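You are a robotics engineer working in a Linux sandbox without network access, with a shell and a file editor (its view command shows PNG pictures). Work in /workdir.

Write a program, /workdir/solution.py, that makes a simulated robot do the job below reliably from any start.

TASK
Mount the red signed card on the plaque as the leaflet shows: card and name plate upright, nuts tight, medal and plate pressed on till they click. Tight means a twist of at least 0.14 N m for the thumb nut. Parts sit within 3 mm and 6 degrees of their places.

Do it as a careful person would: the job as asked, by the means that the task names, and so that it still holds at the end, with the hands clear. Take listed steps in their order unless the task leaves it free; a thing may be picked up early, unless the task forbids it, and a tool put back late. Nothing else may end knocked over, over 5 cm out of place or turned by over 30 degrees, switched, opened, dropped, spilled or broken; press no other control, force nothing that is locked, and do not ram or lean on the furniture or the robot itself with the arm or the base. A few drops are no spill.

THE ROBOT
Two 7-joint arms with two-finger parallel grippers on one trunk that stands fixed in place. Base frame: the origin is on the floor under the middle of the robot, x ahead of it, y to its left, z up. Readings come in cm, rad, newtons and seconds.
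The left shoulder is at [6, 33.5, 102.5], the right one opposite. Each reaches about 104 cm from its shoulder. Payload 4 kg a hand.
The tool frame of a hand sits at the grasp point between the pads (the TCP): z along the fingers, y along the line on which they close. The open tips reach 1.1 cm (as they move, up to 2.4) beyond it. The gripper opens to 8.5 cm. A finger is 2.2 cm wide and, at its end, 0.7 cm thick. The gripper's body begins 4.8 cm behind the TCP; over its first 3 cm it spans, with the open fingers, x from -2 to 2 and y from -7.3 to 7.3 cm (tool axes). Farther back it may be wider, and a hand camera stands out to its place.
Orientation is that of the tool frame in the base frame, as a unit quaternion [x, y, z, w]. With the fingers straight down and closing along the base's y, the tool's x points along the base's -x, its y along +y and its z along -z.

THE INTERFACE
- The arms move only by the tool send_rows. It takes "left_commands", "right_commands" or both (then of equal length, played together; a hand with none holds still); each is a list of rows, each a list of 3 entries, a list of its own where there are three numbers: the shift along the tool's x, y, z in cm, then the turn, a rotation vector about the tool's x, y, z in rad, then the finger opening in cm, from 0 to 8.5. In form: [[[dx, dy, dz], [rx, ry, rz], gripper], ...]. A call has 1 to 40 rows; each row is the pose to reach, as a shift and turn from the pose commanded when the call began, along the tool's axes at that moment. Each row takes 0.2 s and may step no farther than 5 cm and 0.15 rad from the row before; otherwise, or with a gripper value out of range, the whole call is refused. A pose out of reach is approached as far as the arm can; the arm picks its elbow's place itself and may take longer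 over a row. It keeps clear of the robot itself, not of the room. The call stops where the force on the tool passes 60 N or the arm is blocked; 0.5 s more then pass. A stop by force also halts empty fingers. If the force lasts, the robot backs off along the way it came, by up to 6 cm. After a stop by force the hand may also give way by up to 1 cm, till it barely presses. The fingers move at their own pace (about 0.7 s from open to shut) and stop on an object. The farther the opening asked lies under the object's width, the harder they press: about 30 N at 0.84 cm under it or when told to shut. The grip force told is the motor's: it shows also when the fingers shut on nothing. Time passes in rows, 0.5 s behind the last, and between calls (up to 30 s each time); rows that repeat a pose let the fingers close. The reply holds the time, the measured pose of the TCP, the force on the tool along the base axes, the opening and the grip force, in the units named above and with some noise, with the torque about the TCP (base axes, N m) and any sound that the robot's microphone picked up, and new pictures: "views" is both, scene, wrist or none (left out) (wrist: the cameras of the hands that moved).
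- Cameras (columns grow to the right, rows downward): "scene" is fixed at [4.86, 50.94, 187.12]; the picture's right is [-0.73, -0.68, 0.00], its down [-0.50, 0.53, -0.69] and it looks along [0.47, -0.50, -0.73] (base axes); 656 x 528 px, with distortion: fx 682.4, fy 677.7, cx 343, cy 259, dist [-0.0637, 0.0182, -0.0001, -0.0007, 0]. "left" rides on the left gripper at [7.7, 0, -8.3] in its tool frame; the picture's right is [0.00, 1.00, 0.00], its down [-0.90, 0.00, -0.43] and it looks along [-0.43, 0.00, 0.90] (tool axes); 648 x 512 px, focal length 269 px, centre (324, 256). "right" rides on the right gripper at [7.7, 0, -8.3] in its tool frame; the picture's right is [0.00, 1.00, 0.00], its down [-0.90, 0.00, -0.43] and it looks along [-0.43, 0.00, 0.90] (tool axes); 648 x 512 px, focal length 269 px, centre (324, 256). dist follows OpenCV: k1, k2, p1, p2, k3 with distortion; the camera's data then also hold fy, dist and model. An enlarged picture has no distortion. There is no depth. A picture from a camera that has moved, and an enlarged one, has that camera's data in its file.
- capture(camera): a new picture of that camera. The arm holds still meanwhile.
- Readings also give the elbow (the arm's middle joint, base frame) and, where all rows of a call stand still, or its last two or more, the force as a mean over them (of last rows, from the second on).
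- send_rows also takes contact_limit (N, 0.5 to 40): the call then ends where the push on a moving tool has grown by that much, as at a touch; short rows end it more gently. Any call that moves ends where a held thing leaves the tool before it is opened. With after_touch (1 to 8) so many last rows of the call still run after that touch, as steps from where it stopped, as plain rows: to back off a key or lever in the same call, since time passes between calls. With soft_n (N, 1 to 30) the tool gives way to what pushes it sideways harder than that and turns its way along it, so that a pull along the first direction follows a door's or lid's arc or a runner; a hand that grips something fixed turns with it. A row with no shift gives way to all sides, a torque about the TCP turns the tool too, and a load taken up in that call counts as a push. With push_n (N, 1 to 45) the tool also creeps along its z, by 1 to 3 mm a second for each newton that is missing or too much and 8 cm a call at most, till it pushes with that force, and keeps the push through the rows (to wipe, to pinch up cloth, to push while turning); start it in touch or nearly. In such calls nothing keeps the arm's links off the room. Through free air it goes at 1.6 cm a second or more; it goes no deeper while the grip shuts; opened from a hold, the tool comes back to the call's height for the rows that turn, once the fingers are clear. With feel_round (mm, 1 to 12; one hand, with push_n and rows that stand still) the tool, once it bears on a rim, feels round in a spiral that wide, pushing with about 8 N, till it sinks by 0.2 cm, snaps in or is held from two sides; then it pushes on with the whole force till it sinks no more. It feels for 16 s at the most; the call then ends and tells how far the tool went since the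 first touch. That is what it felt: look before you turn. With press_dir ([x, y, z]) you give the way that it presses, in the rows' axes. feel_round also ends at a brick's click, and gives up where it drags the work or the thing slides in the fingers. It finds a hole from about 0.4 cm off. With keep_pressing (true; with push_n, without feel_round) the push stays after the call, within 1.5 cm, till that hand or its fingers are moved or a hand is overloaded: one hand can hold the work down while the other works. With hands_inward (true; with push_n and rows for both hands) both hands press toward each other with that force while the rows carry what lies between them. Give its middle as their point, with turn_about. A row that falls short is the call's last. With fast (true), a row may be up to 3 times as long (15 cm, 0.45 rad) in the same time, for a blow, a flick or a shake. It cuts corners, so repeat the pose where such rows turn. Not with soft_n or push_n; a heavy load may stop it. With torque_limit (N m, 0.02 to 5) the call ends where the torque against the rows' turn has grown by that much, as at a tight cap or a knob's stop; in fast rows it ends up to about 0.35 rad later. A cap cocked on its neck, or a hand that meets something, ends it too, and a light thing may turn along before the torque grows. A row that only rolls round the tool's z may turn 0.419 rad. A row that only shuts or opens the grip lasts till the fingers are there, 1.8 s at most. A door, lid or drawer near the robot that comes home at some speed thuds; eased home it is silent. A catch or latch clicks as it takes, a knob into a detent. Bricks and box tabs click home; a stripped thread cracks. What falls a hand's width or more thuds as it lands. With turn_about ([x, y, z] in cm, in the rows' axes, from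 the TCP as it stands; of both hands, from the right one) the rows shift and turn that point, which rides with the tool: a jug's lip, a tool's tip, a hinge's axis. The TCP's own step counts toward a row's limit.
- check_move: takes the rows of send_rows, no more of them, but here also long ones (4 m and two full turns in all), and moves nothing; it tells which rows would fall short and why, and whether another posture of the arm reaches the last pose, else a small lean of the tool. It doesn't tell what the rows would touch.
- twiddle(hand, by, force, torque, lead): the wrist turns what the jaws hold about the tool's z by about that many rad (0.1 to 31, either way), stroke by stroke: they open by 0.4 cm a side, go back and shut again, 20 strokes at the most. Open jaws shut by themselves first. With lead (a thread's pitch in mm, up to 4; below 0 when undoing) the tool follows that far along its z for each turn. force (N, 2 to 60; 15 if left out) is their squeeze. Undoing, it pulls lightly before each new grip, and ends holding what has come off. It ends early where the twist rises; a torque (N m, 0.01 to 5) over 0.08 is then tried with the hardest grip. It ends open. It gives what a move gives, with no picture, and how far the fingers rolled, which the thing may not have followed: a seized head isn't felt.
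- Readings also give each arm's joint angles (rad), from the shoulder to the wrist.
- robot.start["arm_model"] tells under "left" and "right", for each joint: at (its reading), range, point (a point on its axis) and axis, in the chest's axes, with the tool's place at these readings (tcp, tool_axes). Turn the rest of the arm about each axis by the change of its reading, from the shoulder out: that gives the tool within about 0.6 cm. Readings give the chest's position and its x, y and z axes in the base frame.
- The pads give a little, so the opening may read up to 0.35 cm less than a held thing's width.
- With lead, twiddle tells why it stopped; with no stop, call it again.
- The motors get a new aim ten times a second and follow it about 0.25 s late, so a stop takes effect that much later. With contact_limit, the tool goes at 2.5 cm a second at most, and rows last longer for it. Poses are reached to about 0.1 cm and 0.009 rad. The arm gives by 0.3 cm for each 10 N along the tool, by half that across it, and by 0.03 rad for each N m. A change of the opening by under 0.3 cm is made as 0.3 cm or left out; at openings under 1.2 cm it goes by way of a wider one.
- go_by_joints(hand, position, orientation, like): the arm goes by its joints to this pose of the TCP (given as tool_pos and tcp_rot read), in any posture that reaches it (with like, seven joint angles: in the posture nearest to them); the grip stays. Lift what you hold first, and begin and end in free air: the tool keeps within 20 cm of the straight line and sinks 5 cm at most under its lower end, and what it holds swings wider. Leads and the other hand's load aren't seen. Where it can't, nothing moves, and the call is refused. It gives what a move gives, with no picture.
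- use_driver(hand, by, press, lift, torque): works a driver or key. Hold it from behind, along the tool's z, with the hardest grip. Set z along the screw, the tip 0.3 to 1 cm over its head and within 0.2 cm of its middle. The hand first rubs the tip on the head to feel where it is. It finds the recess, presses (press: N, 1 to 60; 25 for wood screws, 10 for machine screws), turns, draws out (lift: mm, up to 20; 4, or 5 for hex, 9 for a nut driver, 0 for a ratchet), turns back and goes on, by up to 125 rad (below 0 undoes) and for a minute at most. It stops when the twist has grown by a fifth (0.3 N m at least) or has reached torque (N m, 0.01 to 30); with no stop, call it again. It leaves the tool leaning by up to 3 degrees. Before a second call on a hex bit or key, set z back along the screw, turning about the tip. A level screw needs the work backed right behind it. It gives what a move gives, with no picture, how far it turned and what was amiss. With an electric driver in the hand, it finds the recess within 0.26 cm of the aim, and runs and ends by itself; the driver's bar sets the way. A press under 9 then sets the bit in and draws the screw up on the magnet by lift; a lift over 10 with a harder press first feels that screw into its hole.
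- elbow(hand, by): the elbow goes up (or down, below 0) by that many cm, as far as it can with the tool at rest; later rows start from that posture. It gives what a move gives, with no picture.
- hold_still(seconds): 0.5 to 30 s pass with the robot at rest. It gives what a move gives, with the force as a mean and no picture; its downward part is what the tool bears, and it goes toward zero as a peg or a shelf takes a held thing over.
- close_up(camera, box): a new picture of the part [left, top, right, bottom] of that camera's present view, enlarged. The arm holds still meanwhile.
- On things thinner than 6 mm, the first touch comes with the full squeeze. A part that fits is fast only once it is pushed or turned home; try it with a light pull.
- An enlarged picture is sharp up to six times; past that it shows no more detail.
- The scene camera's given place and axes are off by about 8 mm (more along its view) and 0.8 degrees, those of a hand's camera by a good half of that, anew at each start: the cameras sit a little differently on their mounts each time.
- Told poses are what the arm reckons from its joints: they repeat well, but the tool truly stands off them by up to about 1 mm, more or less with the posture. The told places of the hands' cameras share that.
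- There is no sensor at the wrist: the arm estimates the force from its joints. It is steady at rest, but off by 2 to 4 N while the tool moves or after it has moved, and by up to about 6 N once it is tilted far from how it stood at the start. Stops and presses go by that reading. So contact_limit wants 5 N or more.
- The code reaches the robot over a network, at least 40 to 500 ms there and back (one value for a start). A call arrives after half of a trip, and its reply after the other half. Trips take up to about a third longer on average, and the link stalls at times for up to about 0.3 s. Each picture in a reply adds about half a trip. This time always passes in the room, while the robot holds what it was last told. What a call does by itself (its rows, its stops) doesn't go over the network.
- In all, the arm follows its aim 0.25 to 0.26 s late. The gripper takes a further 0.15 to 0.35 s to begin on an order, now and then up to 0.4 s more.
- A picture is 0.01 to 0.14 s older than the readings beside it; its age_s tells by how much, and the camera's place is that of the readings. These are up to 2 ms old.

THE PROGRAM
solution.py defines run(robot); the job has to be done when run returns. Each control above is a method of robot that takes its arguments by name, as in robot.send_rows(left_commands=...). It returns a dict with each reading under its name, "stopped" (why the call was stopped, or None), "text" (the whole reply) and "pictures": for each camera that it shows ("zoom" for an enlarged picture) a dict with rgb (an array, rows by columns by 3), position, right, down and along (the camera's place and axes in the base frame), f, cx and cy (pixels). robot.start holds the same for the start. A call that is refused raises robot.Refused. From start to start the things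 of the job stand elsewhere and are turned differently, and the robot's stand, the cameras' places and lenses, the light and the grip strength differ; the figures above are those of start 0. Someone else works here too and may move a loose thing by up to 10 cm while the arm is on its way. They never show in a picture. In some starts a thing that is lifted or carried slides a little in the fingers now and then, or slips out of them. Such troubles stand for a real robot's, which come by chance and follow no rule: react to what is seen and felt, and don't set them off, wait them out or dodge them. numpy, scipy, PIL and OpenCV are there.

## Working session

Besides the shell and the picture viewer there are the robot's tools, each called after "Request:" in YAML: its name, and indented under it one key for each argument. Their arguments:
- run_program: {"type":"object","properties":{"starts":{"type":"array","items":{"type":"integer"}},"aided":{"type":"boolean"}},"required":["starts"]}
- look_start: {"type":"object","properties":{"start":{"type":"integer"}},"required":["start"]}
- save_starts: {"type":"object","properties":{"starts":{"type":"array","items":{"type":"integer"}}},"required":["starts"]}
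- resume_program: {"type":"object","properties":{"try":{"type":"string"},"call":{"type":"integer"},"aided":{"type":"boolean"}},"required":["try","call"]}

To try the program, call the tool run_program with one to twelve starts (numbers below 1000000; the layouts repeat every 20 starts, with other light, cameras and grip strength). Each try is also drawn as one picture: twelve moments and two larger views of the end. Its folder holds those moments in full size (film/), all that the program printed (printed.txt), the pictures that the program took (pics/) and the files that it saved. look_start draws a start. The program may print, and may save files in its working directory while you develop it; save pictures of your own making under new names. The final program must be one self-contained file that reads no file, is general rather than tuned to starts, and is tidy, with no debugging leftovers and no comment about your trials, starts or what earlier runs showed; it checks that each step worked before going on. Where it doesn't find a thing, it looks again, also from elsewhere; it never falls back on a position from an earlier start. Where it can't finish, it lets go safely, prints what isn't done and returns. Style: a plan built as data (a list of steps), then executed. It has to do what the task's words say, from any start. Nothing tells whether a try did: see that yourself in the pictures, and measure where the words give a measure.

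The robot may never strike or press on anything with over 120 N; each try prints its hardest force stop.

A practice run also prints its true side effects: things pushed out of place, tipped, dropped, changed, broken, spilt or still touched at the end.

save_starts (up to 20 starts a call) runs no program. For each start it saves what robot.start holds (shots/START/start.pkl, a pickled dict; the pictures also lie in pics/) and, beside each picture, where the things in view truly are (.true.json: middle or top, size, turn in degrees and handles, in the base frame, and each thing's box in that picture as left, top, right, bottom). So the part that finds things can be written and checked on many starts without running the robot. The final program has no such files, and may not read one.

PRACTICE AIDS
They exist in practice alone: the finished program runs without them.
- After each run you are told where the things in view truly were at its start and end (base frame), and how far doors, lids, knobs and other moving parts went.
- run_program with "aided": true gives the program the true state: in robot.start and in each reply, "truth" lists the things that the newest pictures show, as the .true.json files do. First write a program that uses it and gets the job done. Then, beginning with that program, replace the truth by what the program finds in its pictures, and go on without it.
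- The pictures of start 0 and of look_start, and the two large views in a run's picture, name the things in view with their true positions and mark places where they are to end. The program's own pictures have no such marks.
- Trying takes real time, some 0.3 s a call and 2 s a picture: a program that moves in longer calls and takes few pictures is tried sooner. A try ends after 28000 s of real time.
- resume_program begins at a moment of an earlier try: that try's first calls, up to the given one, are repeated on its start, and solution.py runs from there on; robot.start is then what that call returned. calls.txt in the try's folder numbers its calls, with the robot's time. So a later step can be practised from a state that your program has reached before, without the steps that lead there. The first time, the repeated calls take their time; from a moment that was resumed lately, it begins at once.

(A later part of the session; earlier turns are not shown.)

View /workdir/tmp/m188.png

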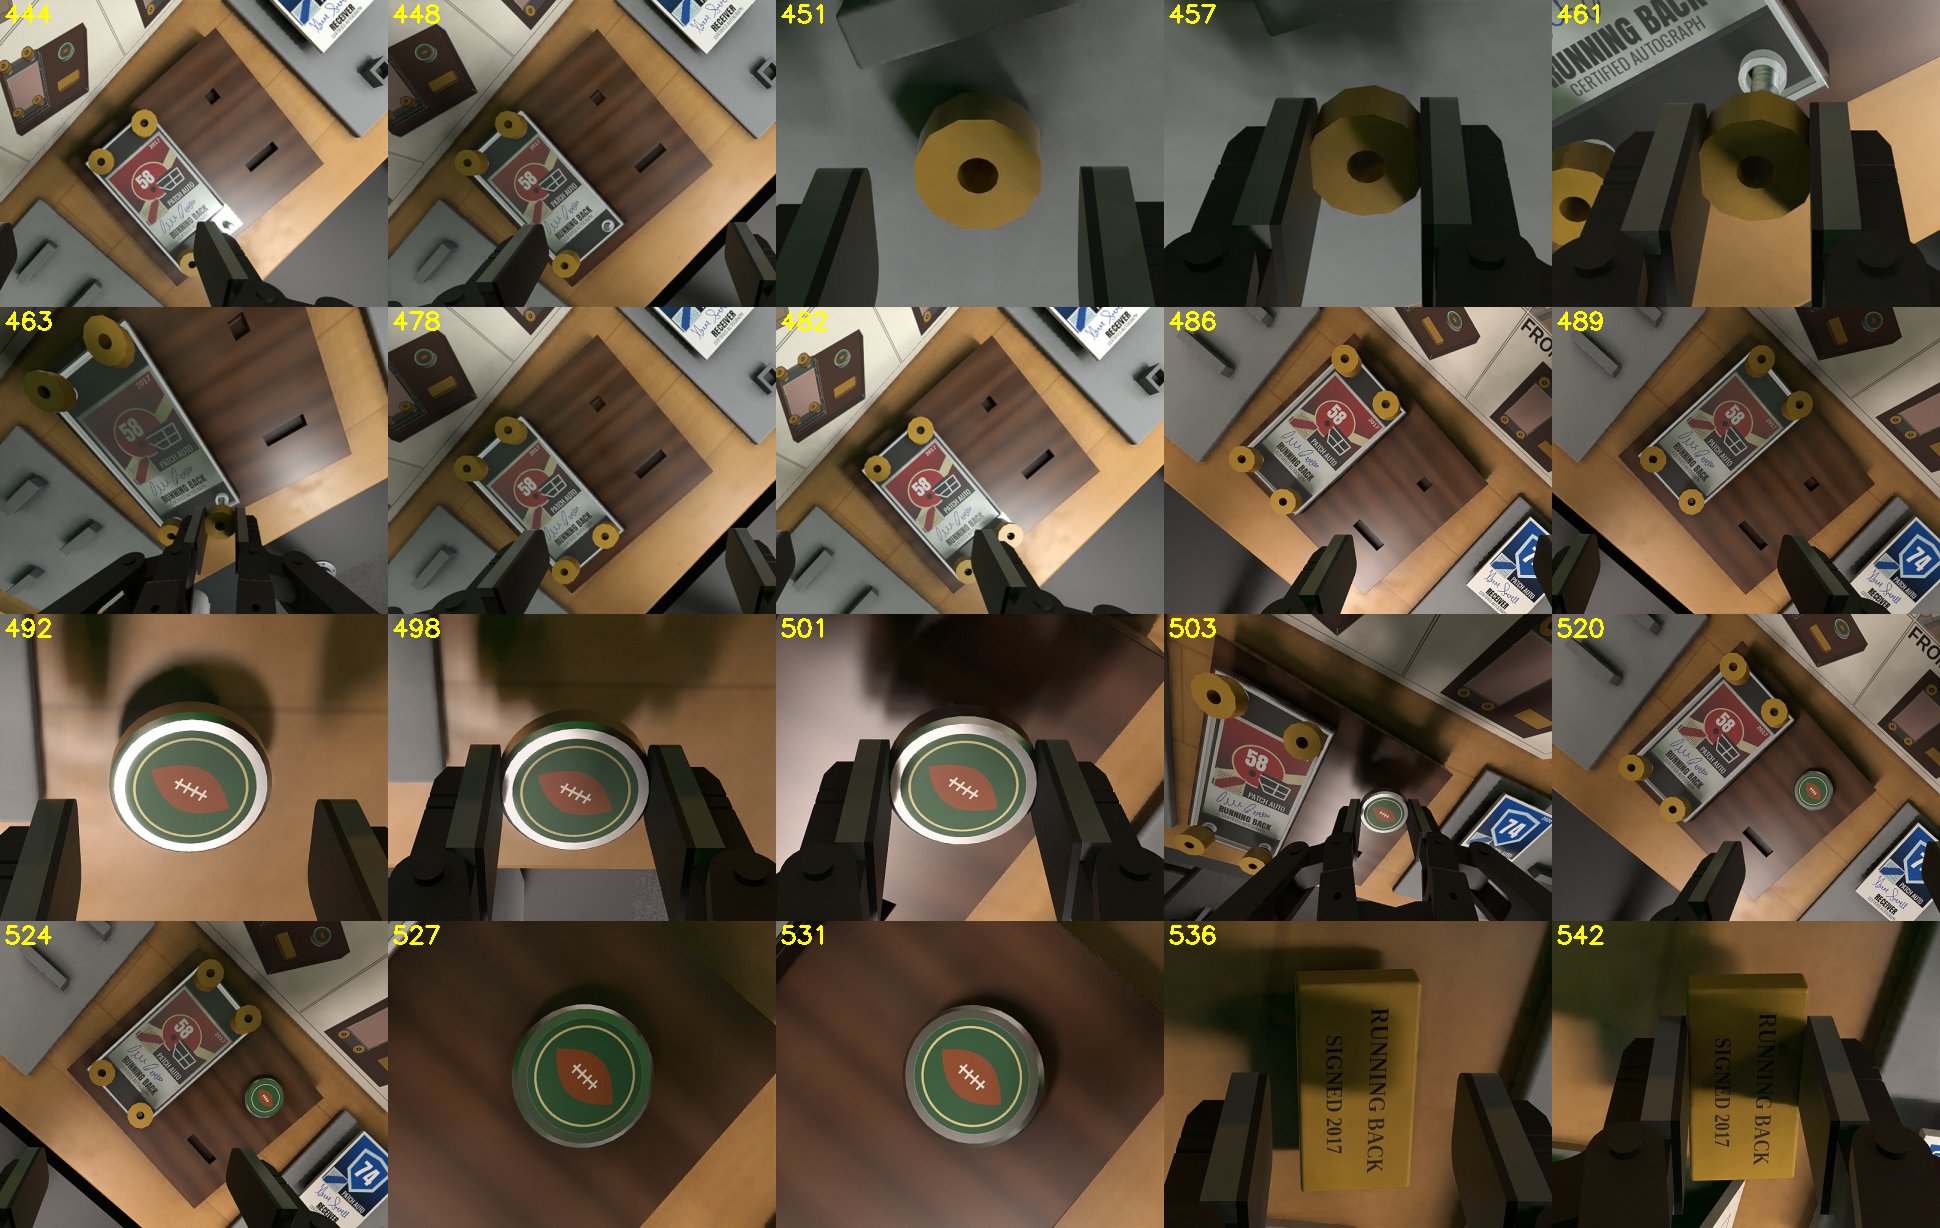

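```bash
cd /workdir; for f in runs/0{19,20,21,22,23}_start*/log.txt; do s=$(sed -n '/STEP 10/,/STEP 11/p' $f); if echo "$s" | grep -q "first touch"; then echo "== $f"; echo "$s" | grep "insert medal\|first touch\|accept medal\|truth" | tail -6 | cut -c1-150; fi; done 2>/dev/null | head -70; echo; python3 - <<'E'
import glob,re
for d in sorted(glob.glob('/workdir/runs/024_start*')):
    L=[l.split() for l in open(d+'/calls.txt')]
    last=max(i for i,l in enumerate(L) if l[3]=='twiddle')
    print(d[-3:],[ (L[i][0],round(float(L[i][1])-float(L[i-1][1]),1)) for i in range(last+1,len(L)) if L[i][3]=='send_rows' and L[i-2][3]=='hold_still' and L[i-3][3]=='send_rows' and L[i-1][3]=='send_rows' and L[i-4][3]=='close_up'])
E
```

```text
== runs/019_start85/log.txt
1415 #408 insert medal rise 0.74 off [-0.047 0.004] F [-1.500 -0.900 -0.600] N 28.60
1425 #409    > send_rows the right tool went since the first touch: [-0.24, -0.32, -0.42] | stopped in row 2 (right hand): it sank and bears again, or
1425 #409 insert medal rise 0.30 off [-0.295 -0.337] F [-1.600 -0.800 -0.100] N 29.00
1454 #424 accept medal score 0.47 aside 0.03 rise 0.03 deg 2.25 [0.012 -0.022 0.025]
== runs/019_start88/log.txt
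1491 #449 insert medal rise 0.58 off [-0.062 0.006] F [-2.100 1.800 1.500] N 20.60
1500 #450    > send_rows the right tool went since the first touch: [-0.21, -0.13, -0.41] | stopped in row 2 (right hand): it sank and bears again, or
1500 #450 insert medal rise 0.15 off [-0.274 -0.093] F [-1.700 1.000 1.800] N 20.80
1520 #463 accept medal score 0.47 aside 0.03 rise 0.12 deg 1.26 [-0.007 -0.033 0.123]
== runs/020_start103/log.txt
1389 #608       truth True [53.0, -22.7, 95.9] yaw -162.00 tilt 0
1428 #631 insert medal rise 0.56 off [0.002 0.025] F [-0.800 -0.300 1.200] N 28.40
1435 #632    > send_rows the right tool went since the first touch: [-0.14, -0.12, 0.03] | stopped in row 2 (right hand): it sank and bears again, or 
1435 #632 insert medal rise 0.23 off [-0.137 -0.093] F [0.000 -1.600 1.600] N 28.30
1459 #645 accept medal score 0.38 aside 0.03 rise 0.09 deg 0.50 [-0.028 0.011 0.092]
== runs/021_start125/log.txt
1376 #411 insert medal rise 0.59 off [-0.037 -0.028] F [0.500 1.300 -0.400] N 34.10
1384 #412    > send_rows the right tool went since the first touch: [-0.05, -0.13, 0.01] | stopped in row 2 (right hand): it sank and bears again, or 
1384 #412 insert medal rise 0.24 off [-0.077 -0.168] F [0.400 0.300 0.900] N 34.20
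1411 #427 accept medal score 0.48 aside 0.02 rise -0.01 deg 0.86 [0.001 0.015 -0.011]
== runs/022_start132/log.txt
 446 #210 insert medal rise 0.77 off [-0.036 0.016] F [2.000 0.500 1.200] N 27.60
 463 #211    > send_rows the right tool went since the first touch: [-0.2, -0.16, -0.02]
 463 #211 insert medal rise 0.73 off [-0.246 -0.154] F [5.500 1.900 10.700] N 27.20
 496 #231       truth 0.51 [33.9, -29.8, 94.5] yaw 12.00 tilt 0
 525 #248 insert medal rise 0.09 off [-0.066 -0.016] F [-2.200 0.200 5.700] N 22.10
 552 #267 accept medal score 0.82 aside 0.06 rise 0.03 deg 0.03 [0.007 -0.057 0.028]
== runs/022_start133/log.txt
 387 #171       truth 0.38 [46.2, -23.2, 95.6] yaw 48.00 tilt 90
 456 #199       truth 0.43 [42.1, -26.7, 94.6] yaw -141.00 tilt 27
 501 #218 insert medal rise 0.56 off [0.009 -0.031] F [0.300 -1.200 -1.300] N 26.50
 508 #219    > send_rows the right tool went since the first touch: [-0.2, -0.22, 0.03] | stopped in row 2 (right hand): it sank and bears again, or i
 508 #219 insert medal rise 0.22 off [-0.201 -0.251] F [0.900 -1.600 0.900] N 26.20
 540 #238 accept medal score 0.79 aside 0.05 rise 0.13 deg 0.91 [0.040 -0.036 0.134]
== runs/022_start136/log.txt
 342 #169       truth 0.55 [42.6, -24.9, 94.5] yaw -92.00 tilt 0
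 383 #192 insert medal rise 0.60 off [0.012 0.020] F [-1.300 -0.100 -0.500] N 31.30
 386 #193    > send_rows the right tool went since the first touch: [-0.03, -0.06, -0.52] | heard: snap | stopped in row 2 (right hand): it sank and b
 386 #193 insert medal rise 0.06 off [-0.017 -0.070] F [-0.900 -0.100 1.300] N 31.50
 416 #212 accept medal score 0.81 aside 0.04 rise 0.10 deg 0.05 [0.044 -0.009 0.097]
== runs/023_start157/log.txt
1696 #538 insert medal rise 0.55 off [0.020 -0.017] F [-0.900 -0.300 0.400] N 34.10
1704 #539    > send_rows the right tool went since the first touch: [0.17, -0.53, 0.02] | stopped in row 2 (right hand): it sank and bears again, or i
1704 #539 insert medal rise 0.19 off [0.162 -0.557] F [-1.700 1.900 1.000] N 34.00
1732 #558 accept medal score 0.80 aside 0.05 rise 0.06 deg 0.92 [-0.002 0.050 0.064]
== runs/023_start159/log.txt
1347 #394 insert medal rise 0.64 off [0.021 -0.038] F [-2.800 2.300 1.800] N 33.30
1354 #395    > send_rows the right tool went since the first touch: [-0.28, -0.24, -0.01] | stopped in row 2 (right hand): it sank and bears again, or
1354 #395 insert medal rise 0.62 off [-0.259 -0.278] F [-5.100 1.100 2.900] N 32.40
1422 #444 insert medal rise 0.26 off [0.019 0.002] F [-3.500 1.000 6.400] N 34.60
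1448 #463 accept medal score 0.82 aside 0.05 rise 0.07 deg 0.89 [0.047 0.014 0.074]

180 [('469', 1.7), ('506', 1.8)]
181 [('521', 9.3), ('563', 1.1)]
182 [('431', 1.8), ('468', 1.8)]
183 [('491', 1.7), ('529', 1.7)]
184 [('465', 1.6), ('503', 1.6)]
185 [('389', 9.3), ('429', 17.4)]
186 [('455', 1.6), ('492', 2.1)]
187 [('371', 1.6), ('410', 2.2)]
188 [('454', 14.2), ('499', 2.1)]
189 [('430', 1.7), ('467', 2.1)]
190 [('412', 1.2), ('451', 1.8)]
191 [('608', 1.7), ('645', 1.7)]
```

```bash
cd /workdir; cmp solution.py /tmp/solution_024.py && echo same; df -h /workdir | tail -1
```

```text
same
/dev/vda        252G   36G   46G  45% /
```

Request:
run_program:
  starts: [192,193,194,195,196,197,198,199,200,201,202,203]

```text
start 192: the program ran to its end; ended at 1449 s after 439 calls; force stops 0; side effects: none; picture: runs/025_start192/film.png
truly, at the start (base frame, cm): walnut plaque middle [38.9, -7.0, 95.3], turned -4.0 degrees; card bed middle [41.5, 9.8, 95.6], turned -90.0 degrees; signed card middle [41.1, -35.0, 95.1], turned -89.0 degrees; acrylic cover middle [41.5, 20.2, 95.3], turned -90.0 degrees; thumb nut middle [52.1, 21.9, 93.7], turned -156.0 degrees; thumb nut middle [32.2, 19.6, 94.5], turned 12.0 degrees; thumb nut middle [28.8, 10.3, 93.9], turned -18.0 degrees; thumb nut middle [31.0, 24.7, 94.5], turned 152.0 degrees; football medal middle [28.3, -22.0, 94.5], turned 73.0 degrees; name plate middle [52.3, -38.4, 93.7], turned 73.0 degrees; signed card middle [40.9, -24.6, 95.1], turned -89.0 degrees; parts rest middle [39.1, 15.0, 94.0], turned -90.0 degrees; parts rest middle [37.0, -29.9, 94.0], turned -89.0 degrees; card plaque leaflet middle [60.8, -4.3, 106.3], turned -88.0 degrees; third cabinet shallow drawer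 middle [41.3, -5.7, 81.3], slid to 0.0 (shut 0.0, open 32.0)
truly, at the end (base frame, cm): walnut plaque middle [38.6, -7.2, 95.3], turned -4.0 degrees; card bed middle [34.7, -6.8, 95.8], turned 176.0 degrees; signed card middle [34.7, -6.8, 96.1], turned -4.0 degrees; acrylic cover middle [34.6, -6.9, 96.7], turned 176.0 degrees; thumb nut middle [32.8, -1.0, 97.6], turned 28.0 degrees; thumb nut middle [37.4, -1.3, 97.6], turned -8.0 degrees; thumb nut middle [36.5, -12.7, 97.6], turned -114.0 degrees; thumb nut middle [31.9, -12.4, 97.6], turned 72.0 degrees; football medal middle [43.9, -3.9, 95.3], turned -3.0 degrees; name plate middle [43.4, -11.1, 95.3], turned -4.0 degrees; parts rest middle [37.0, -29.9, 94.0], turned -89.0 degrees; signed card middle [40.9, -24.6, 95.1], turned -89.0 degrees; parts rest middle [39.1, 15.0, 94.0], turned -90.0 degrees
truly, parts that move: third cabinet shallow drawer slides from 0 (shut) to 320 (open) mm: 0 at the start, 0 to 0 on the way, 0 at the end; third cabinet tool drawer slides from 0 (shut) to 320 (open) mm: 0 at the start, 0 to 0 on the way, 0 at the end; second cabinet shallow drawer slides from 0 (shut) to 320 (open) mm: 0 at the start, 0 to 0 on the way, 0 at the end
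The card is mounted.

start 193: the program ran to its end; ended at 1524 s after 426 calls; force stops 0; side effects: none; picture: runs/025_start193/film.png
truly, at the start (base frame, cm): walnut plaque middle [50.0, -2.2, 95.3], turned -95.0 degrees; card bed middle [51.5, 14.8, 95.6], turned -90.0 degrees; signed card middle [51.4, -32.5, 95.1], turned -91.0 degrees; acrylic cover middle [51.5, 25.2, 95.3], turned -90.0 degrees; thumb nut middle [38.7, 29.9, 93.8], turned -78.0 degrees; thumb nut middle [41.6, 22.5, 94.5], turned -90.0 degrees; thumb nut middle [38.2, 21.9, 93.7], turned 174.0 degrees; thumb nut middle [41.6, 12.5, 94.5], turned -90.0 degrees; football medal middle [41.2, -24.9, 94.5], turned 148.0 degrees; name plate middle [61.9, -34.5, 93.7], turned 99.0 degrees; signed card middle [51.6, -22.1, 95.1], turned -91.0 degrees; parts rest middle [47.5, -27.2, 94.0], turned -91.0 degrees; parts rest middle [49.1, 20.0, 94.0], turned -90.0 degrees; card plaque leaflet middle [70.8, 0.9, 106.3], turned -90.0 degrees; third cabinet shallow drawer middle [51.3, -0.7, 81.3], slid to 0.0 (shut 0.0, open 32.0)
truly, at the end (base frame, cm): walnut plaque middle [49.9, -2.2, 95.3], turned -95.0 degrees; card bed middle [50.3, 1.8, 95.8], turned -95.0 degrees; signed card middle [50.4, 1.9, 96.1], turned -95.0 degrees; acrylic cover middle [50.2, 1.8, 96.7], turned -95.0 degrees; thumb nut middle [56.2, 3.5, 97.6], turned -130.0 degrees; thumb nut middle [44.8, 4.6, 97.6], turned -123.0 degrees; thumb nut middle [44.4, 0.0, 97.6], turned 100.0 degrees; thumb nut middle [55.7, -1.0, 97.6], turned -100.0 degrees; football medal middle [53.1, -7.5, 95.3], turned 86.0 degrees; name plate middle [45.9, -6.9, 95.3], turned -95.0 degrees; parts rest middle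 [47.5, -27.2, 94.0], turned -91.0 degrees; signed card middle [51.6, -22.1, 95.1], turned -91.0 degrees; parts rest middle [49.1, 20.0, 94.0], turned -90.0 degrees
truly, parts that move: third cabinet shallow drawer slides from 0 (shut) to 320 (open) mm: 0 at the start, 0 to 0 on the way, 0 at the end; third cabinet tool drawer slides from 0 (shut) to 320 (open) mm: 0 at the start, 0 to 0 on the way, 0 at the end; second cabinet shallow drawer slides from 0 (shut) to 320 (open) mm: 0 at the start, 0 to 0 on the way, 0 at the end; third cabinet lowest drawer slides from 0 (shut) to 320 (open) mm: 0 at the start, 0 to 0 on the way, 0 at the end
The card is mounted.

start 194: the program ran to its end; ended at 1612 s after 500 calls; force stops 0; side effects: none; picture: runs/025_start194/film.png
truly, at the start (base frame, cm): walnut plaque middle [36.5, 0.3, 95.3], turned -3.0 degrees; card bed middle [41.5, 19.8, 95.6], turned -90.0 degrees; signed card middle [43.7, -26.5, 95.1], turned -90.0 degrees; acrylic cover middle [41.5, 30.2, 95.3], turned -90.0 degrees; thumb nut middle [30.7, 31.7, 94.5], turned -90.0 degrees; thumb nut middle [41.4, 36.9, 93.7], turned 8.0 degrees; thumb nut middle [30.6, 13.6, 93.7], turned -21.0 degrees; thumb nut middle [45.4, 11.5, 93.7], turned 90.0 degrees; football medal middle [45.8, -35.7, 93.7], turned -49.0 degrees; name plate middle [35.0, -32.8, 93.8], turned -173.0 degrees; signed card middle [43.6, -16.1, 95.1], turned -90.0 degrees; parts rest middle [39.7, -21.4, 94.0], turned -90.0 degrees; parts rest middle [39.1, 25.0, 94.0], turned -90.0 degrees; card plaque leaflet middle [61.7, 6.7, 106.3], turned -91.0 degrees; light tent plug middle [71.8, -30.0, 106.0], turned -90.0 degrees; light tent cord middle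 [63.0, -40.0, 94.6]
truly, at the end (base frame, cm): walnut plaque middle [36.4, 0.4, 95.3], turned -3.0 degrees; card bed middle [32.5, 0.7, 95.8], turned 176.0 degrees; signed card middle [32.4, 0.7, 96.1], turned -3.0 degrees; acrylic cover middle [32.5, 0.6, 96.7], turned 177.0 degrees; thumb nut middle [29.8, -4.9, 97.6], turned -155.0 degrees; thumb nut middle [30.5, 6.5, 97.6], turned -129.0 degrees; thumb nut middle [35.1, 6.2, 97.6], turned 23.0 degrees; thumb nut middle [34.4, -5.2, 97.6], turned 27.0 degrees; name plate middle [34.6, -32.7, 93.8], turned -175.0 degrees; parts rest middle [39.1, 25.0, 94.0], turned -90.0 degrees; parts rest middle [39.7, -21.4, 94.0], turned -90.0 degrees; light tent button middle [19.7, -63.5, 113.0], slid to -0.0 (shut 0.0, open 0.2); signed card middle [43.7, -16.1, 95.1], turned -90.0 degrees; light tent cord middle [63.0, -40.0, 94.6]
truly, parts that move: third cabinet shallow drawer slides from 0 (shut) to 320 (open) mm: 0 at the start, 0 to 0 on the way, 0 at the end; third cabinet tool drawer slides from 0 (shut) to 320 (open) mm: 0 at the start, 0 to 0 on the way, 0 at the end; second cabinet shallow drawer slides from 0 (shut) to 320 (open) mm: 0 at the start, 0 to 0 on the way, 0 at the end; second cabinet tool drawer slides from 0 (shut) to 320 (open) mm: 0 at the start, 0 to 0 on the way, 0 at the end; light tent button slides from 0 (shut) to 2 (open) mm: -0 at the start, -0 to -0 on the way, -0 at the end
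lay the red card upright in the bed: the red card has slipped out of the fingers
press the name plate on, upright: the name plate has slipped out of the fingers
press the name plate on, upright: the name plate has slipped out of the fingers
press the name plate on, upright: there is no clear way for the right hand
press the name plate on, upright: there is no clear way for the right hand
press the name plate on, upright: there is no clear way for the right hand
press the name plate on, upright: there is no clear way for the right hand
press the name plate on, upright: there is no clear way for the right hand
press the name plate on, upright: there is no clear way for the right hand
press the name plate on, upright: there is no clear way for the right hand
press the name plate on, upright: there is no clear way for the right hand
press the name plate on, upright: there is no clear way for the right hand
press the name plate on, upright: there is no clear way for the right hand
Not done: press the name plate on, upright

start 195: the program ran to its end; ended at 1509 s after 475 calls; force stops 0; side effects: none; picture: runs/025_start195/film.png
truly, at the start (base frame, cm): walnut plaque middle [58.6, -4.5, 95.3], turned -91.0 degrees; card bed middle [61.5, 14.8, 95.6], turned -90.0 degrees; signed card middle [62.5, -31.3, 95.1], turned -90.0 degrees; acrylic cover middle [61.5, 25.2, 95.3], turned -90.0 degrees; thumb nut middle [56.0, 8.5, 93.7], turned 81.0 degrees; thumb nut middle [50.7, 24.2, 94.5], turned -63.0 degrees; thumb nut middle [51.2, 31.6, 93.7], turned 55.0 degrees; thumb nut middle [48.7, 10.6, 93.9], turned -83.0 degrees; football medal middle [50.2, -22.0, 94.6], turned -99.0 degrees; name plate middle [63.0, -41.0, 93.7], turned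 -36.0 degrees; parts rest middle [59.1, 20.0, 94.0], turned -90.0 degrees; parts rest middle [58.5, -26.1, 94.0], turned -90.0 degrees; signed card middle [62.4, -20.9, 95.1], turned -90.0 degrees
truly, at the end (base frame, cm): walnut plaque middle [58.5, -4.4, 95.3], turned -91.0 degrees; card bed middle [58.6, -0.5, 95.8], turned -91.0 degrees; signed card middle [58.5, -0.5, 96.1], turned -91.0 degrees; acrylic cover middle [58.6, -0.4, 96.7], turned 89.0 degrees; thumb nut middle [52.9, -2.6, 97.6], turned 107.0 degrees; thumb nut middle [53.0, 2.0, 97.6], turned -115.0 degrees; thumb nut middle [64.4, 1.8, 97.6], turned 75.0 degrees; thumb nut middle [64.3, -2.8, 97.6], turned -102.0 degrees; football medal middle [62.0, -9.5, 95.3], turned -91.0 degrees; name plate middle [54.9, -9.4, 95.3], turned -91.0 degrees; parts rest middle [58.5, -26.1, 94.0], turned -90.0 degrees; parts rest middle [59.1, 20.0, 94.0], turned -90.0 degrees; signed card middle [62.4, -20.9, 95.1], turned -90.0 degrees
truly, parts that move: third cabinet shallow drawer slides from 0 (shut) to 320 (open) mm: 0 at the start, 0 to 0 on the way, 0 at the end; third cabinet tool drawer slides from 0 (shut) to 320 (open) mm: 0 at the start, 0 to 0 on the way, 0 at the end; second cabinet shallow drawer slides from 0 (shut) to 320 (open) mm: 0 at the start, 0 to 0 on the way, 0 at the end; second cabinet tool drawer slides from 0 (shut) to 320 (open) mm: 0 at the start, 0 to 0 on the way, 0 at the end; third cabinet lowest drawer slides from 0 (shut) to 320 (open) mm: 0 at the start, 0 to 0 on the way, 0 at the end
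set the cover on the studs: the cover has slipped out of the fingers
The card is mounted.

start 196: the program ran to its end; ended at 1635 s after 505 calls; force stops 0; side effects: none; picture: runs/025_start196/film.png
truly, at the start (base frame, cm): walnut plaque middle [51.4, 3.8, 95.3], turned -93.0 degrees; card bed middle [51.5, 19.8, 95.6], turned -90.0 degrees; signed card middle [52.4, -30.5, 95.1], turned -92.0 degrees; acrylic cover middle [51.5, 30.2, 95.3], turned -90.0 degrees; thumb nut middle [46.5, 36.8, 93.7], turned -84.0 degrees; thumb nut middle [53.7, 36.8, 93.7], turned 147.0 degrees; thumb nut middle [38.3, 31.0, 94.0], turned -81.0 degrees; thumb nut middle [41.6, 17.5, 94.5], turned -90.0 degrees; football medal middle [39.6, -18.3, 94.5], turned -134.0 degrees; name plate middle [39.2, -32.9, 94.6], turned 4.0 degrees; signed card middle [52.9, -20.1, 95.1], turned -92.0 degrees; parts rest middle [48.7, -25.1, 94.0], turned -92.0 degrees; parts rest middle [49.1, 25.0, 94.0], turned -90.0 degrees; card plaque leaflet middle [71.0, 6.0, 106.3], turned -90.0 degrees; third cabinet shallow drawer middle [51.3, 4.3, 81.3], slid to 0.0 (shut 0.0, open 32.0)
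truly, at the end (base frame, cm): walnut plaque middle [51.4, 3.8, 95.3], turned -93.0 degrees; card bed middle [51.6, 7.9, 95.8], turned -93.0 degrees; signed card middle [51.7, 7.8, 96.1], turned -92.0 degrees; acrylic cover middle [51.6, 7.8, 96.7], turned -93.0 degrees; thumb nut middle [57.2, 5.3, 97.6], turned 151.0 degrees; thumb nut middle [57.4, 9.9, 97.6], turned 81.0 degrees; thumb nut middle [45.8, 5.8, 97.6], turned -4.0 degrees; thumb nut middle [46.0, 10.4, 97.6], turned -117.0 degrees; football medal middle [54.8, -1.3, 95.3], turned -93.0 degrees; name plate middle [47.6, -1.0, 95.3], turned -93.0 degrees; parts rest middle [48.7, -25.1, 94.0], turned -92.0 degrees; parts rest middle [49.1, 25.0, 94.0], turned -90.0 degrees; signed card middle [52.9, -20.1, 95.1], turned -92.0 degrees
truly, parts that move: third cabinet shallow drawer slides from 0 (shut) to 320 (open) mm: 0 at the start, 0 to 0 on the way, 0 at the end; light tent button slides from 0 (shut) to 2 (open) mm: -0 at the start, -0 to -0 on the way, -0 at the end; second cabinet shallow drawer slides from 0 (shut) to 320 (open) mm: 0 at the start, 0 to 0 on the way, 0 at the end; third cabinet tool drawer slides from 0 (shut) to 320 (open) mm: 0 at the start, 0 to 0 on the way, 0 at the end
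screw thumb nut 3 down tight: the thumb nut is not where it was
press the name plate on, upright: the name plate is not where it was
press the name plate on, upright: there is no clear way for the right hand
The card is mounted.

start 197: the program ran to its end; ended at 1457 s after 457 calls; force stops 0; side effects: none; picture: runs/025_start197/film.png
truly, at the start (base frame, cm): walnut plaque middle [38.5, 2.4, 95.3], turned 173.0 degrees; card bed middle [39.6, 18.7, 95.6], turned -92.0 degrees; signed card middle [43.0, -27.9, 95.1], turned -92.0 degrees; acrylic cover middle [40.0, 29.1, 95.3], turned -92.0 degrees; thumb nut middle [30.2, 31.8, 94.5], turned -92.0 degrees; thumb nut middle [30.0, 26.8, 94.5], turned -92.0 degrees; thumb nut middle [55.3, 31.0, 93.7], turned 69.0 degrees; thumb nut middle [36.4, 36.7, 93.7], turned 120.0 degrees; football medal middle [29.0, -13.2, 93.8], turned -67.0 degrees; name plate middle [30.9, -33.1, 94.2], turned 152.0 degrees; parts rest middle [37.4, 24.0, 94.0], turned -92.0 degrees; signed card middle [43.4, -17.5, 95.1], turned -92.0 degrees; parts rest middle [39.2, -22.5, 94.0], turned -92.0 degrees; card plaque leaflet middle [60.9, 4.3, 106.3], turned -92.0 degrees; third cabinet shallow drawer middle [41.3, 4.3, 81.3], slid to 0.0 (shut 0.0, open 32.0); third cabinet tool drawer middle [41.1, 4.3, 72.9], slid to 0.0 (shut 0.0, open 32.0)
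truly, at the end (base frame, cm): walnut plaque middle [38.4, 2.3, 95.3], turned 174.0 degrees; card bed middle [42.3, 1.9, 95.8], turned 175.0 degrees; signed card middle [42.4, 1.8, 96.1], turned 175.0 degrees; acrylic cover middle [42.4, 1.9, 96.7], turned 174.0 degrees; thumb nut middle [39.5, -3.5, 97.6], turned -131.0 degrees; thumb nut middle [45.2, 7.3, 97.6], turned -122.0 degrees; thumb nut middle [40.7, 7.8, 97.6], turned -77.0 degrees; thumb nut middle [44.0, -4.0, 97.6], turned 15.0 degrees; football medal middle [33.0, -0.7, 95.3], turned -6.0 degrees; name plate middle [33.8, 6.4, 95.3], turned 174.0 degrees; parts rest middle [37.4, 24.0, 94.0], turned -92.0 degrees; parts rest middle [39.2, -22.5, 94.0], turned -92.0 degrees; signed card middle [43.4, -17.5, 95.1], turned -92.0 degrees; light tent cord middle [63.0, -40.0, 94.6]
truly, parts that move: third cabinet shallow drawer slides from 0 (shut) to 320 (open) mm: 0 at the start, 0 to 0 on the way, 0 at the end; third cabinet tool drawer slides from 0 (shut) to 320 (open) mm: 0 at the start, 0 to 0 on the way, 0 at the end; light tent button slides from 0 (shut) to 2 (open) mm: -0 at the start, -0 to -0 on the way, -0 at the end; second cabinet shallow drawer slides from 0 (shut) to 320 (open) mm: 0 at the start, 0 to 0 on the way, 0 at the end
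lay the red card upright in the bed: the red card has slipped out of the fingers
The card is mounted.

start 198: the program ran to its end; ended at 1454 s after 452 calls; force stops 0; side effects: none; picture: runs/025_start198/film.png
truly, at the start (base frame, cm): walnut plaque middle [46.3, -9.8, 95.3], turned 86.0 degrees; card bed middle [51.5, 9.8, 95.6], turned -90.0 degrees; signed card middle [53.4, -36.5, 95.1], turned -87.0 degrees; acrylic cover middle [51.5, 20.2, 95.3], turned -90.0 degrees; thumb nut middle [41.7, 11.5, 94.5], turned -8.0 degrees; thumb nut middle [41.6, 26.9, 93.7], turned 16.0 degrees; thumb nut middle [46.1, 3.6, 93.7], turned 96.0 degrees; thumb nut middle [41.1, 15.5, 94.5], turned 108.0 degrees; football medal middle [38.5, -26.8, 93.8], turned 21.0 degrees; name plate middle [55.7, -43.8, 93.8], turned -137.0 degrees; parts rest middle [49.1, 15.0, 94.0], turned -90.0 degrees; parts rest middle [49.1, -31.5, 94.0], turned -87.0 degrees; signed card middle [52.8, -26.1, 95.1], turned -87.0 degrees; card plaque leaflet middle [71.0, -6.2, 106.3], turned -92.0 degrees; third cabinet shallow drawer middle [51.3, -5.7, 81.3], slid to 0.0 (shut 0.0, open 32.0)
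truly, at the end (base frame, cm): walnut plaque middle [46.4, -9.8, 95.3], turned 86.0 degrees; card bed middle [46.1, -13.7, 95.8], turned -94.0 degrees; signed card middle [46.1, -13.8, 96.1], turned 86.0 degrees; acrylic cover middle [46.1, -13.8, 96.7], turned -95.0 degrees; thumb nut middle [51.6, -16.5, 97.6], turned -41.0 degrees; thumb nut middle [40.3, -15.6, 97.6], turned 19.0 degrees; thumb nut middle [52.0, -11.9, 97.6], turned 15.0 degrees; thumb nut middle [40.6, -11.0, 97.6], turned 53.0 degrees; football medal middle [43.2, -4.5, 95.3], turned 86.0 degrees; name plate middle [50.4, -5.1, 95.3], turned 86.0 degrees; parts rest middle [49.1, -31.5, 94.0], turned -87.0 degrees; signed card middle [52.8, -26.1, 95.1], turned -87.0 degrees; parts rest middle [49.1, 15.0, 94.0], turned -90.0 degrees
truly, parts that move: third cabinet shallow drawer slides from 0 (shut) to 320 (open) mm: 0 at the start, 0 to 0 on the way, 0 at the end; third cabinet tool drawer slides from 0 (shut) to 320 (open) mm: 0 at the start, 0 to 0 on the way, 0 at the end; second cabinet shallow drawer slides from 0 (shut) to 320 (open) mm: 0 at the start, 0 to 0 on the way, 0 at the end; second cabinet tool drawer slides from 0 (shut) to 320 (open) mm: 0 at the start, 0 to 0 on the way, 0 at the end; third cabinet lowest drawer slides from 0 (shut) to 320 (open) mm: 0 at the start, 0 to 0 on the way, 0 at the end
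The card is mounted.

start 199: the program ran to its end; ended at 1594 s after 552 calls; force stops 0; side effects: none; picture: runs/025_start199/film.png
truly, at the start (base frame, cm): walnut plaque middle [52.3, 0.6, 95.3], turned -93.0 degrees; card bed middle [56.9, 19.9, 95.6], turned -90.0 degrees; signed card middle [58.1, -26.2, 95.1], turned -90.0 degrees; acrylic cover middle [56.9, 30.3, 95.3], turned -90.0 degrees; thumb nut middle [47.0, 32.6, 94.5], turned -90.0 degrees; thumb nut middle [43.5, 36.2, 93.7], turned -84.0 degrees; thumb nut middle [43.1, 24.1, 93.7], turned -117.0 degrees; thumb nut middle [43.1, 14.4, 93.7], turned 74.0 degrees; football medal middle [50.2, -15.5, 94.6], turned -145.0 degrees; name plate middle [58.8, -35.1, 93.7], turned 135.0 degrees; parts rest middle [54.5, 25.1, 94.0], turned -90.0 degrees; parts rest middle [54.1, -21.0, 94.0], turned -90.0 degrees; signed card middle [58.1, -15.8, 95.1], turned -90.0 degrees; card plaque leaflet middle [75.7, 4.1, 106.3], turned -90.0 degrees; third cabinet shallow drawer middle [56.3, 4.3, 81.3], slid to 0.0 (shut 0.0, open 32.0)
truly, at the end (base frame, cm): walnut plaque middle [52.3, 0.6, 95.3], turned -93.0 degrees; card bed middle [52.5, 4.7, 95.8], turned -92.0 degrees; signed card middle [52.5, 4.7, 96.1], turned -92.0 degrees; acrylic cover middle [52.5, 4.7, 96.7], turned 88.0 degrees; thumb nut middle [58.3, 6.7, 97.6], turned -127.0 degrees; thumb nut middle [58.1, 2.1, 97.6], turned -111.0 degrees; thumb nut middle [46.9, 7.2, 97.6], turned -31.0 degrees; thumb nut middle [46.7, 2.6, 97.6], turned 9.0 degrees; football medal middle [55.7, -4.5, 95.3], turned -93.0 degrees; name plate middle [48.5, -4.2, 95.3], turned -92.0 degrees; parts rest middle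 [54.5, 25.1, 94.0], turned -90.0 degrees; parts rest middle [54.1, -21.0, 94.0], turned -90.0 degrees; signed card middle [58.1, -15.8, 95.1], turned -90.0 degrees
truly, parts that move: third cabinet shallow drawer slides from 0 (shut) to 320 (open) mm: 0 at the start, 0 to 0 on the way, 0 at the end; third cabinet tool drawer slides from 0 (shut) to 320 (open) mm: 0 at the start, 0 to 0 on the way, 0 at the end; second cabinet shallow drawer slides from 0 (shut) to 320 (open) mm: 0 at the start, 0 to 0 on the way, 0 at the end; second cabinet tool drawer slides from 0 (shut) to 320 (open) mm: 0 at the start, 0 to 0 on the way, 0 at the end; third cabinet lowest drawer slides from 0 (shut) to 320 (open) mm: 0 at the start, 0 to 0 on the way, 0 at the end
set the cover on the studs: the cover has slipped out of the fingers
set the cover on the studs: the cover has slipped out of the fingers
set the cover on the studs: the cover has slipped out of the fingers
screw thumb nut 1 down tight: the thumb nut has slipped out of the fingers
screw thumb nut 2 down tight: the fingers did not get round the thumb nut
The card is mounted.

start 200: the program ran to its end; ended at 1490 s after 450 calls; force stops 0; side effects: none; picture: runs/025_start200/film.png
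truly, at the start (base frame, cm): walnut plaque middle [56.6, -8.1, 95.3], turned -89.0 degrees; card bed middle [56.5, 9.8, 95.6], turned -90.0 degrees; signed card middle [56.0, -34.5, 95.1], turned -89.0 degrees; acrylic cover middle [56.5, 20.2, 95.3], turned -90.0 degrees; thumb nut middle [60.6, 26.6, 93.7], turned 81.0 degrees; thumb nut middle [43.5, 26.7, 93.7], turned -90.0 degrees; thumb nut middle [43.6, 8.2, 93.8], turned -44.0 degrees; thumb nut middle [44.1, 0.7, 93.7], turned -173.0 degrees; football medal middle [43.4, -23.2, 94.6], turned -150.0 degrees; name plate middle [47.0, -45.1, 93.7], turned 6.0 degrees; parts rest middle [54.1, 15.0, 94.0], turned -90.0 degrees; parts rest middle [51.9, -29.4, 94.0], turned -89.0 degrees; signed card middle [55.7, -24.1, 95.1], turned -89.0 degrees; third cabinet shallow drawer middle [56.3, -5.7, 81.3], slid to 0.0 (shut 0.0, open 32.0); card plaque leaflet middle [76.2, -3.6, 106.3], turned -90.0 degrees
truly, at the end (base frame, cm): walnut plaque middle [56.5, -8.1, 95.3], turned -88.0 degrees; card bed middle [56.3, -4.2, 95.8], turned -88.0 degrees; signed card middle [56.3, -4.2, 96.1], turned -88.0 degrees; acrylic cover middle [56.3, -4.1, 96.7], turned -89.0 degrees; thumb nut middle [62.0, -1.7, 97.6], turned 103.0 degrees; thumb nut middle [50.6, -2.0, 97.6], turned -114.0 degrees; thumb nut middle [50.7, -6.6, 97.6], turned -121.0 degrees; thumb nut middle [62.1, -6.3, 97.6], turned 147.0 degrees; football medal middle [60.2, -13.0, 95.3], turned -89.0 degrees; name plate middle [53.0, -13.3, 95.3], turned -88.0 degrees; parts rest middle [51.9, -29.4, 94.0], turned -89.0 degrees; signed card middle [55.7, -24.1, 95.1], turned -89.0 degrees; parts rest middle [54.1, 15.0, 94.0], turned -90.0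 degrees
truly, parts that move: third cabinet shallow drawer slides from 0 (shut) to 320 (open) mm: 0 at the start, 0 to 0 on the way, 0 at the end; third cabinet tool drawer slides from 0 (shut) to 320 (open) mm: 0 at the start, 0 to 0 on the way, 0 at the end; second cabinet shallow drawer slides from 0 (shut) to 320 (open) mm: 0 at the start, 0 to 0 on the way, 0 at the end; second cabinet tool drawer slides from 0 (shut) to 320 (open) mm: 0 at the start, 0 to 0 on the way, 0 at the end; third cabinet lowest drawer slides from 0 (shut) to 320 (open) mm: 0 at the start, 0 to 0 on the way, 0 at the end
The card is mounted.

start 201: the program ran to its end; ended at 1561 s after 510 calls; force stops 1, the hardest at 61 N; side effects: none; picture: runs/025_start201/film.png
truly, at the start (base frame, cm): walnut plaque middle [39.6, -13.8, 95.3], turned -97.0 degrees; card bed middle [41.5, 4.8, 95.6], turned -90.0 degrees; signed card middle [41.9, -40.6, 95.1], turned -90.0 degrees; acrylic cover middle [41.5, 15.2, 95.3], turned -90.0 degrees; thumb nut middle [28.8, 17.1, 93.9], turned -145.0 degrees; thumb nut middle [31.6, -0.9, 93.9], turned 92.0 degrees; thumb nut middle [31.6, 7.5, 94.5], turned -90.0 degrees; thumb nut middle [28.0, 11.7, 93.7], turned 121.0 degrees; football medal middle [32.0, -30.3, 94.8], turned -90.0 degrees; name plate middle [40.7, -49.3, 93.7], turned 30.0 degrees; card plaque leaflet middle [60.7, -4.6, 106.3], turned -91.0 degrees; parts rest middle [39.1, 10.0, 94.0], turned -90.0 degrees; signed card middle [41.8, -30.3, 95.1], turned -90.0 degrees; parts rest middle [37.8, -35.5, 94.0], turned -90.0 degrees; third cabinet shallow drawer middle [41.3, -10.7, 81.3], slid to 0.0 (shut 0.0, open 32.0); light tent plug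 middle [71.8, -45.0, 106.0], turned -90.0 degrees
truly, at the end (base frame, cm): walnut plaque middle [39.6, -14.1, 95.3], turned -97.0 degrees; card bed middle [40.1, -10.1, 95.8], turned -97.0 degrees; signed card middle [40.1, -10.0, 96.1], turned -97.0 degrees; acrylic cover middle [40.1, -10.1, 96.7], turned -97.0 degrees; thumb nut middle [34.1, -11.7, 97.6], turned 113.0 degrees; thumb nut middle [45.4, -13.1, 97.6], turned 74.0 degrees; thumb nut middle [34.6, -7.1, 97.6], turned -131.0 degrees; thumb nut middle [46.0, -8.5, 97.6], turned 74.0 degrees; football medal middle [42.5, -19.5, 95.3], turned -95.0 degrees; name plate middle [35.4, -18.6, 95.3], turned -97.0 degrees; parts rest middle [37.8, -35.5, 94.0], turned -90.0 degrees; signed card middle [41.8, -30.3, 95.1], turned -90.0 degrees; parts rest middle [39.1, 10.0, 94.0], turned -90.0 degrees
truly, parts that move: third cabinet shallow drawer slides from 0 (shut) to 320 (open) mm: 0 at the start, 0 to 0 on the way, 0 at the end; third cabinet tool drawer slides from 0 (shut) to 320 (open) mm: 0 at the start, 0 to 0 on the way, 0 at the end; second cabinet shallow drawer slides from 0 (shut) to 320 (open) mm: 0 at the start, 0 to 0 on the way, 0 at the end; third cabinet lowest drawer slides from 0 (shut) to 320 (open) mm: 0 at the start, 0 to 0 on the way, 0 at the end; second cabinet tool drawer slides from 0 (shut) to 320 (open) mm: 0 at the start, 0 to 0 on the way, 0 at the end
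screw thumb nut 2 down tight: the thumb nut has slipped out of the fingers
The card is mounted.

start 202: the program ran to its end; ended at 1550 s after 489 calls; force stops 0; side effects: none; picture: runs/025_start202/film.png
truly, at the start (base frame, cm): walnut plaque middle [49.7, -8.6, 95.3], turned -99.0 degrees; card bed middle [51.5, 9.8, 95.6], turned -90.0 degrees; signed card middle [51.3, -38.5, 95.1], turned -95.0 degrees; acrylic cover middle [51.5, 20.2, 95.3], turned -90.0 degrees; thumb nut middle [41.8, 26.8, 94.0], turned 0.0 degrees; thumb nut middle [38.2, 16.6, 93.7], turned 119.0 degrees; thumb nut middle [38.2, 25.2, 93.7], turned -2.0 degrees; thumb nut middle [38.5, 8.5, 94.0], turned -90.0 degrees; football medal middle [41.0, -33.8, 94.6], turned 65.0 degrees; name plate middle [39.1, -44.3, 93.7], turned -22.0 degrees; signed card middle [52.2, -28.1, 95.1], turned -95.0 degrees; parts rest middle [47.8, -33.0, 94.0], turned -95.0 degrees; parts rest middle [49.1, 15.0, 94.0], turned -90.0 degrees; card plaque leaflet middle [70.9, 4.8, 106.3], turned -90.0 degrees; third cabinet shallow drawer middle [51.3, -5.7, 81.3], slid to 0.0 (shut 0.0, open 32.0)
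truly, at the end (base frame, cm): walnut plaque middle [49.7, -8.6, 95.3], turned -99.0 degrees; card bed middle [50.4, -4.7, 95.8], turned -99.0 degrees; signed card middle [50.4, -4.7, 96.1], turned -98.0 degrees; acrylic cover middle [50.3, -4.7, 96.7], turned -99.0 degrees; thumb nut middle [44.3, -6.0, 97.6], turned 50.0 degrees; thumb nut middle [55.6, -7.8, 97.6], turned 68.0 degrees; thumb nut middle [45.0, -1.5, 97.6], turned -36.0 degrees; thumb nut middle [56.3, -3.3, 97.6], turned 75.0 degrees; football medal middle [52.4, -14.1, 95.3], turned 81.0 degrees; name plate middle [45.3, -13.0, 95.3], turned -99.0 degrees; parts rest middle [47.8, -33.0, 94.0], turned -95.0 degrees; signed card middle [52.2, -28.1, 95.1], turned -95.0 degrees; parts rest middle [49.1, 15.0, 94.0], turned -90.0 degrees; light tent button middle [29.7, -73.5, 113.0], slid to -0.0 (shut 0.0, open 0.2)
truly, parts that move: third cabinet shallow drawer slides from 0 (shut) to 320 (open) mm: 0 at the start, 0 to 0 on the way, 0 at the end; third cabinet tool drawer slides from 0 (shut) to 320 (open) mm: 0 at the start, 0 to 0 on the way, 0 at the end; second cabinet shallow drawer slides from 0 (shut) to 320 (open) mm: 0 at the start, 0 to 0 on the way, 0 at the end; second cabinet tool drawer slides from 0 (shut) to 320 (open) mm: 0 at the start, 0 to 0 on the way, 0 at the end; third cabinet lowest drawer slides from 0 (shut) to 320 (open) mm: 0 at the start, 0 to 0 on the way, 0 at the end; light tent button slides from 0 (shut) to 2 (open) mm: -0 at the start, -0 to -0 on the way, -0 at the end
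The card is mounted.

start 203: the program ran to its end; ended at 1860 s after 568 calls; force stops 0; side effects: none; picture: runs/025_start203/film.png
truly, at the start (base frame, cm): walnut plaque middle [58.9, -14.7, 95.3], turned -174.0 degrees; card bed middle [61.4, 1.3, 95.6], turned -94.0 degrees; signed card middle [61.7, -45.3, 95.1], turned -88.0 degrees; acrylic cover middle [62.1, 11.7, 95.3], turned -94.0 degrees; thumb nut middle [56.2, 22.5, 93.7], turned 7.0 degrees; thumb nut middle [48.8, 14.8, 94.0], turned 96.0 degrees; thumb nut middle [51.7, 4.7, 94.5], turned -94.0 degrees; thumb nut middle [46.0, -1.0, 93.7], turned 107.0 degrees; football medal middle [49.2, -33.1, 94.5], turned -141.0 degrees; name plate middle [49.4, -40.3, 94.5], turned 102.0 degrees; parts rest middle [57.4, -40.2, 94.0], turned -88.0 degrees; signed card middle [61.2, -34.9, 95.1], turned -88.0 degrees; parts rest middle [59.3, 6.7, 94.0], turned -94.0 degrees; light tent button middle [39.7, -78.5, 113.0], slid to -0.0 (shut 0.0, open 0.2)
truly, at the end (base frame, cm): walnut plaque middle [58.8, -14.7, 95.3], turned -173.0 degrees; card bed middle [62.8, -14.1, 95.8], turned 8.0 degrees; signed card middle [62.9, -14.2, 96.1], turned -173.0 degrees; acrylic cover middle [62.8, -14.2, 96.7], turned 7.0 degrees; thumb nut middle [61.2, -20.2, 97.6], turned -124.0 degrees; thumb nut middle [65.8, -19.6, 97.6], turned -83.0 degrees; thumb nut middle [64.4, -8.3, 97.6], turned -114.0 degrees; thumb nut middle [59.8, -8.8, 97.6], turned -51.0 degrees; football medal middle [54.3, -18.9, 95.3], turned -172.0 degrees; name plate middle [53.4, -11.8, 95.3], turned -173.0 degrees; parts rest middle [57.4, -40.2, 94.0], turned -88.0 degrees; signed card middle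 [61.2, -34.9, 95.1], turned -88.0 degrees
truly, parts that move: light tent button slides from 0 (shut) to 2 (open) mm: -0 at the start, -0 to -0 on the way, -0 at the end; third cabinet shallow drawer slides from 0 (shut) to 320 (open) mm: 0 at the start, 0 to 0 on the way, 0 at the end; third cabinet tool drawer slides from 0 (shut) to 320 (open) mm: 0 at the start, 0 to 0 on the way, 0 at the end; second cabinet shallow drawer slides from 0 (shut) to 320 (open) mm: 0 at the start, 0 to 0 on the way, 0 at the end; third cabinet lowest drawer slides from 0 (shut) to 320 (open) mm: 0 at the start, 0 to 0 on the way, 0 at the end; second cabinet tool drawer slides from 0 (shut) to 320 (open) mm: 0 at the start, 0 to 0 on the way, 0 at the end
The card is mounted.
```

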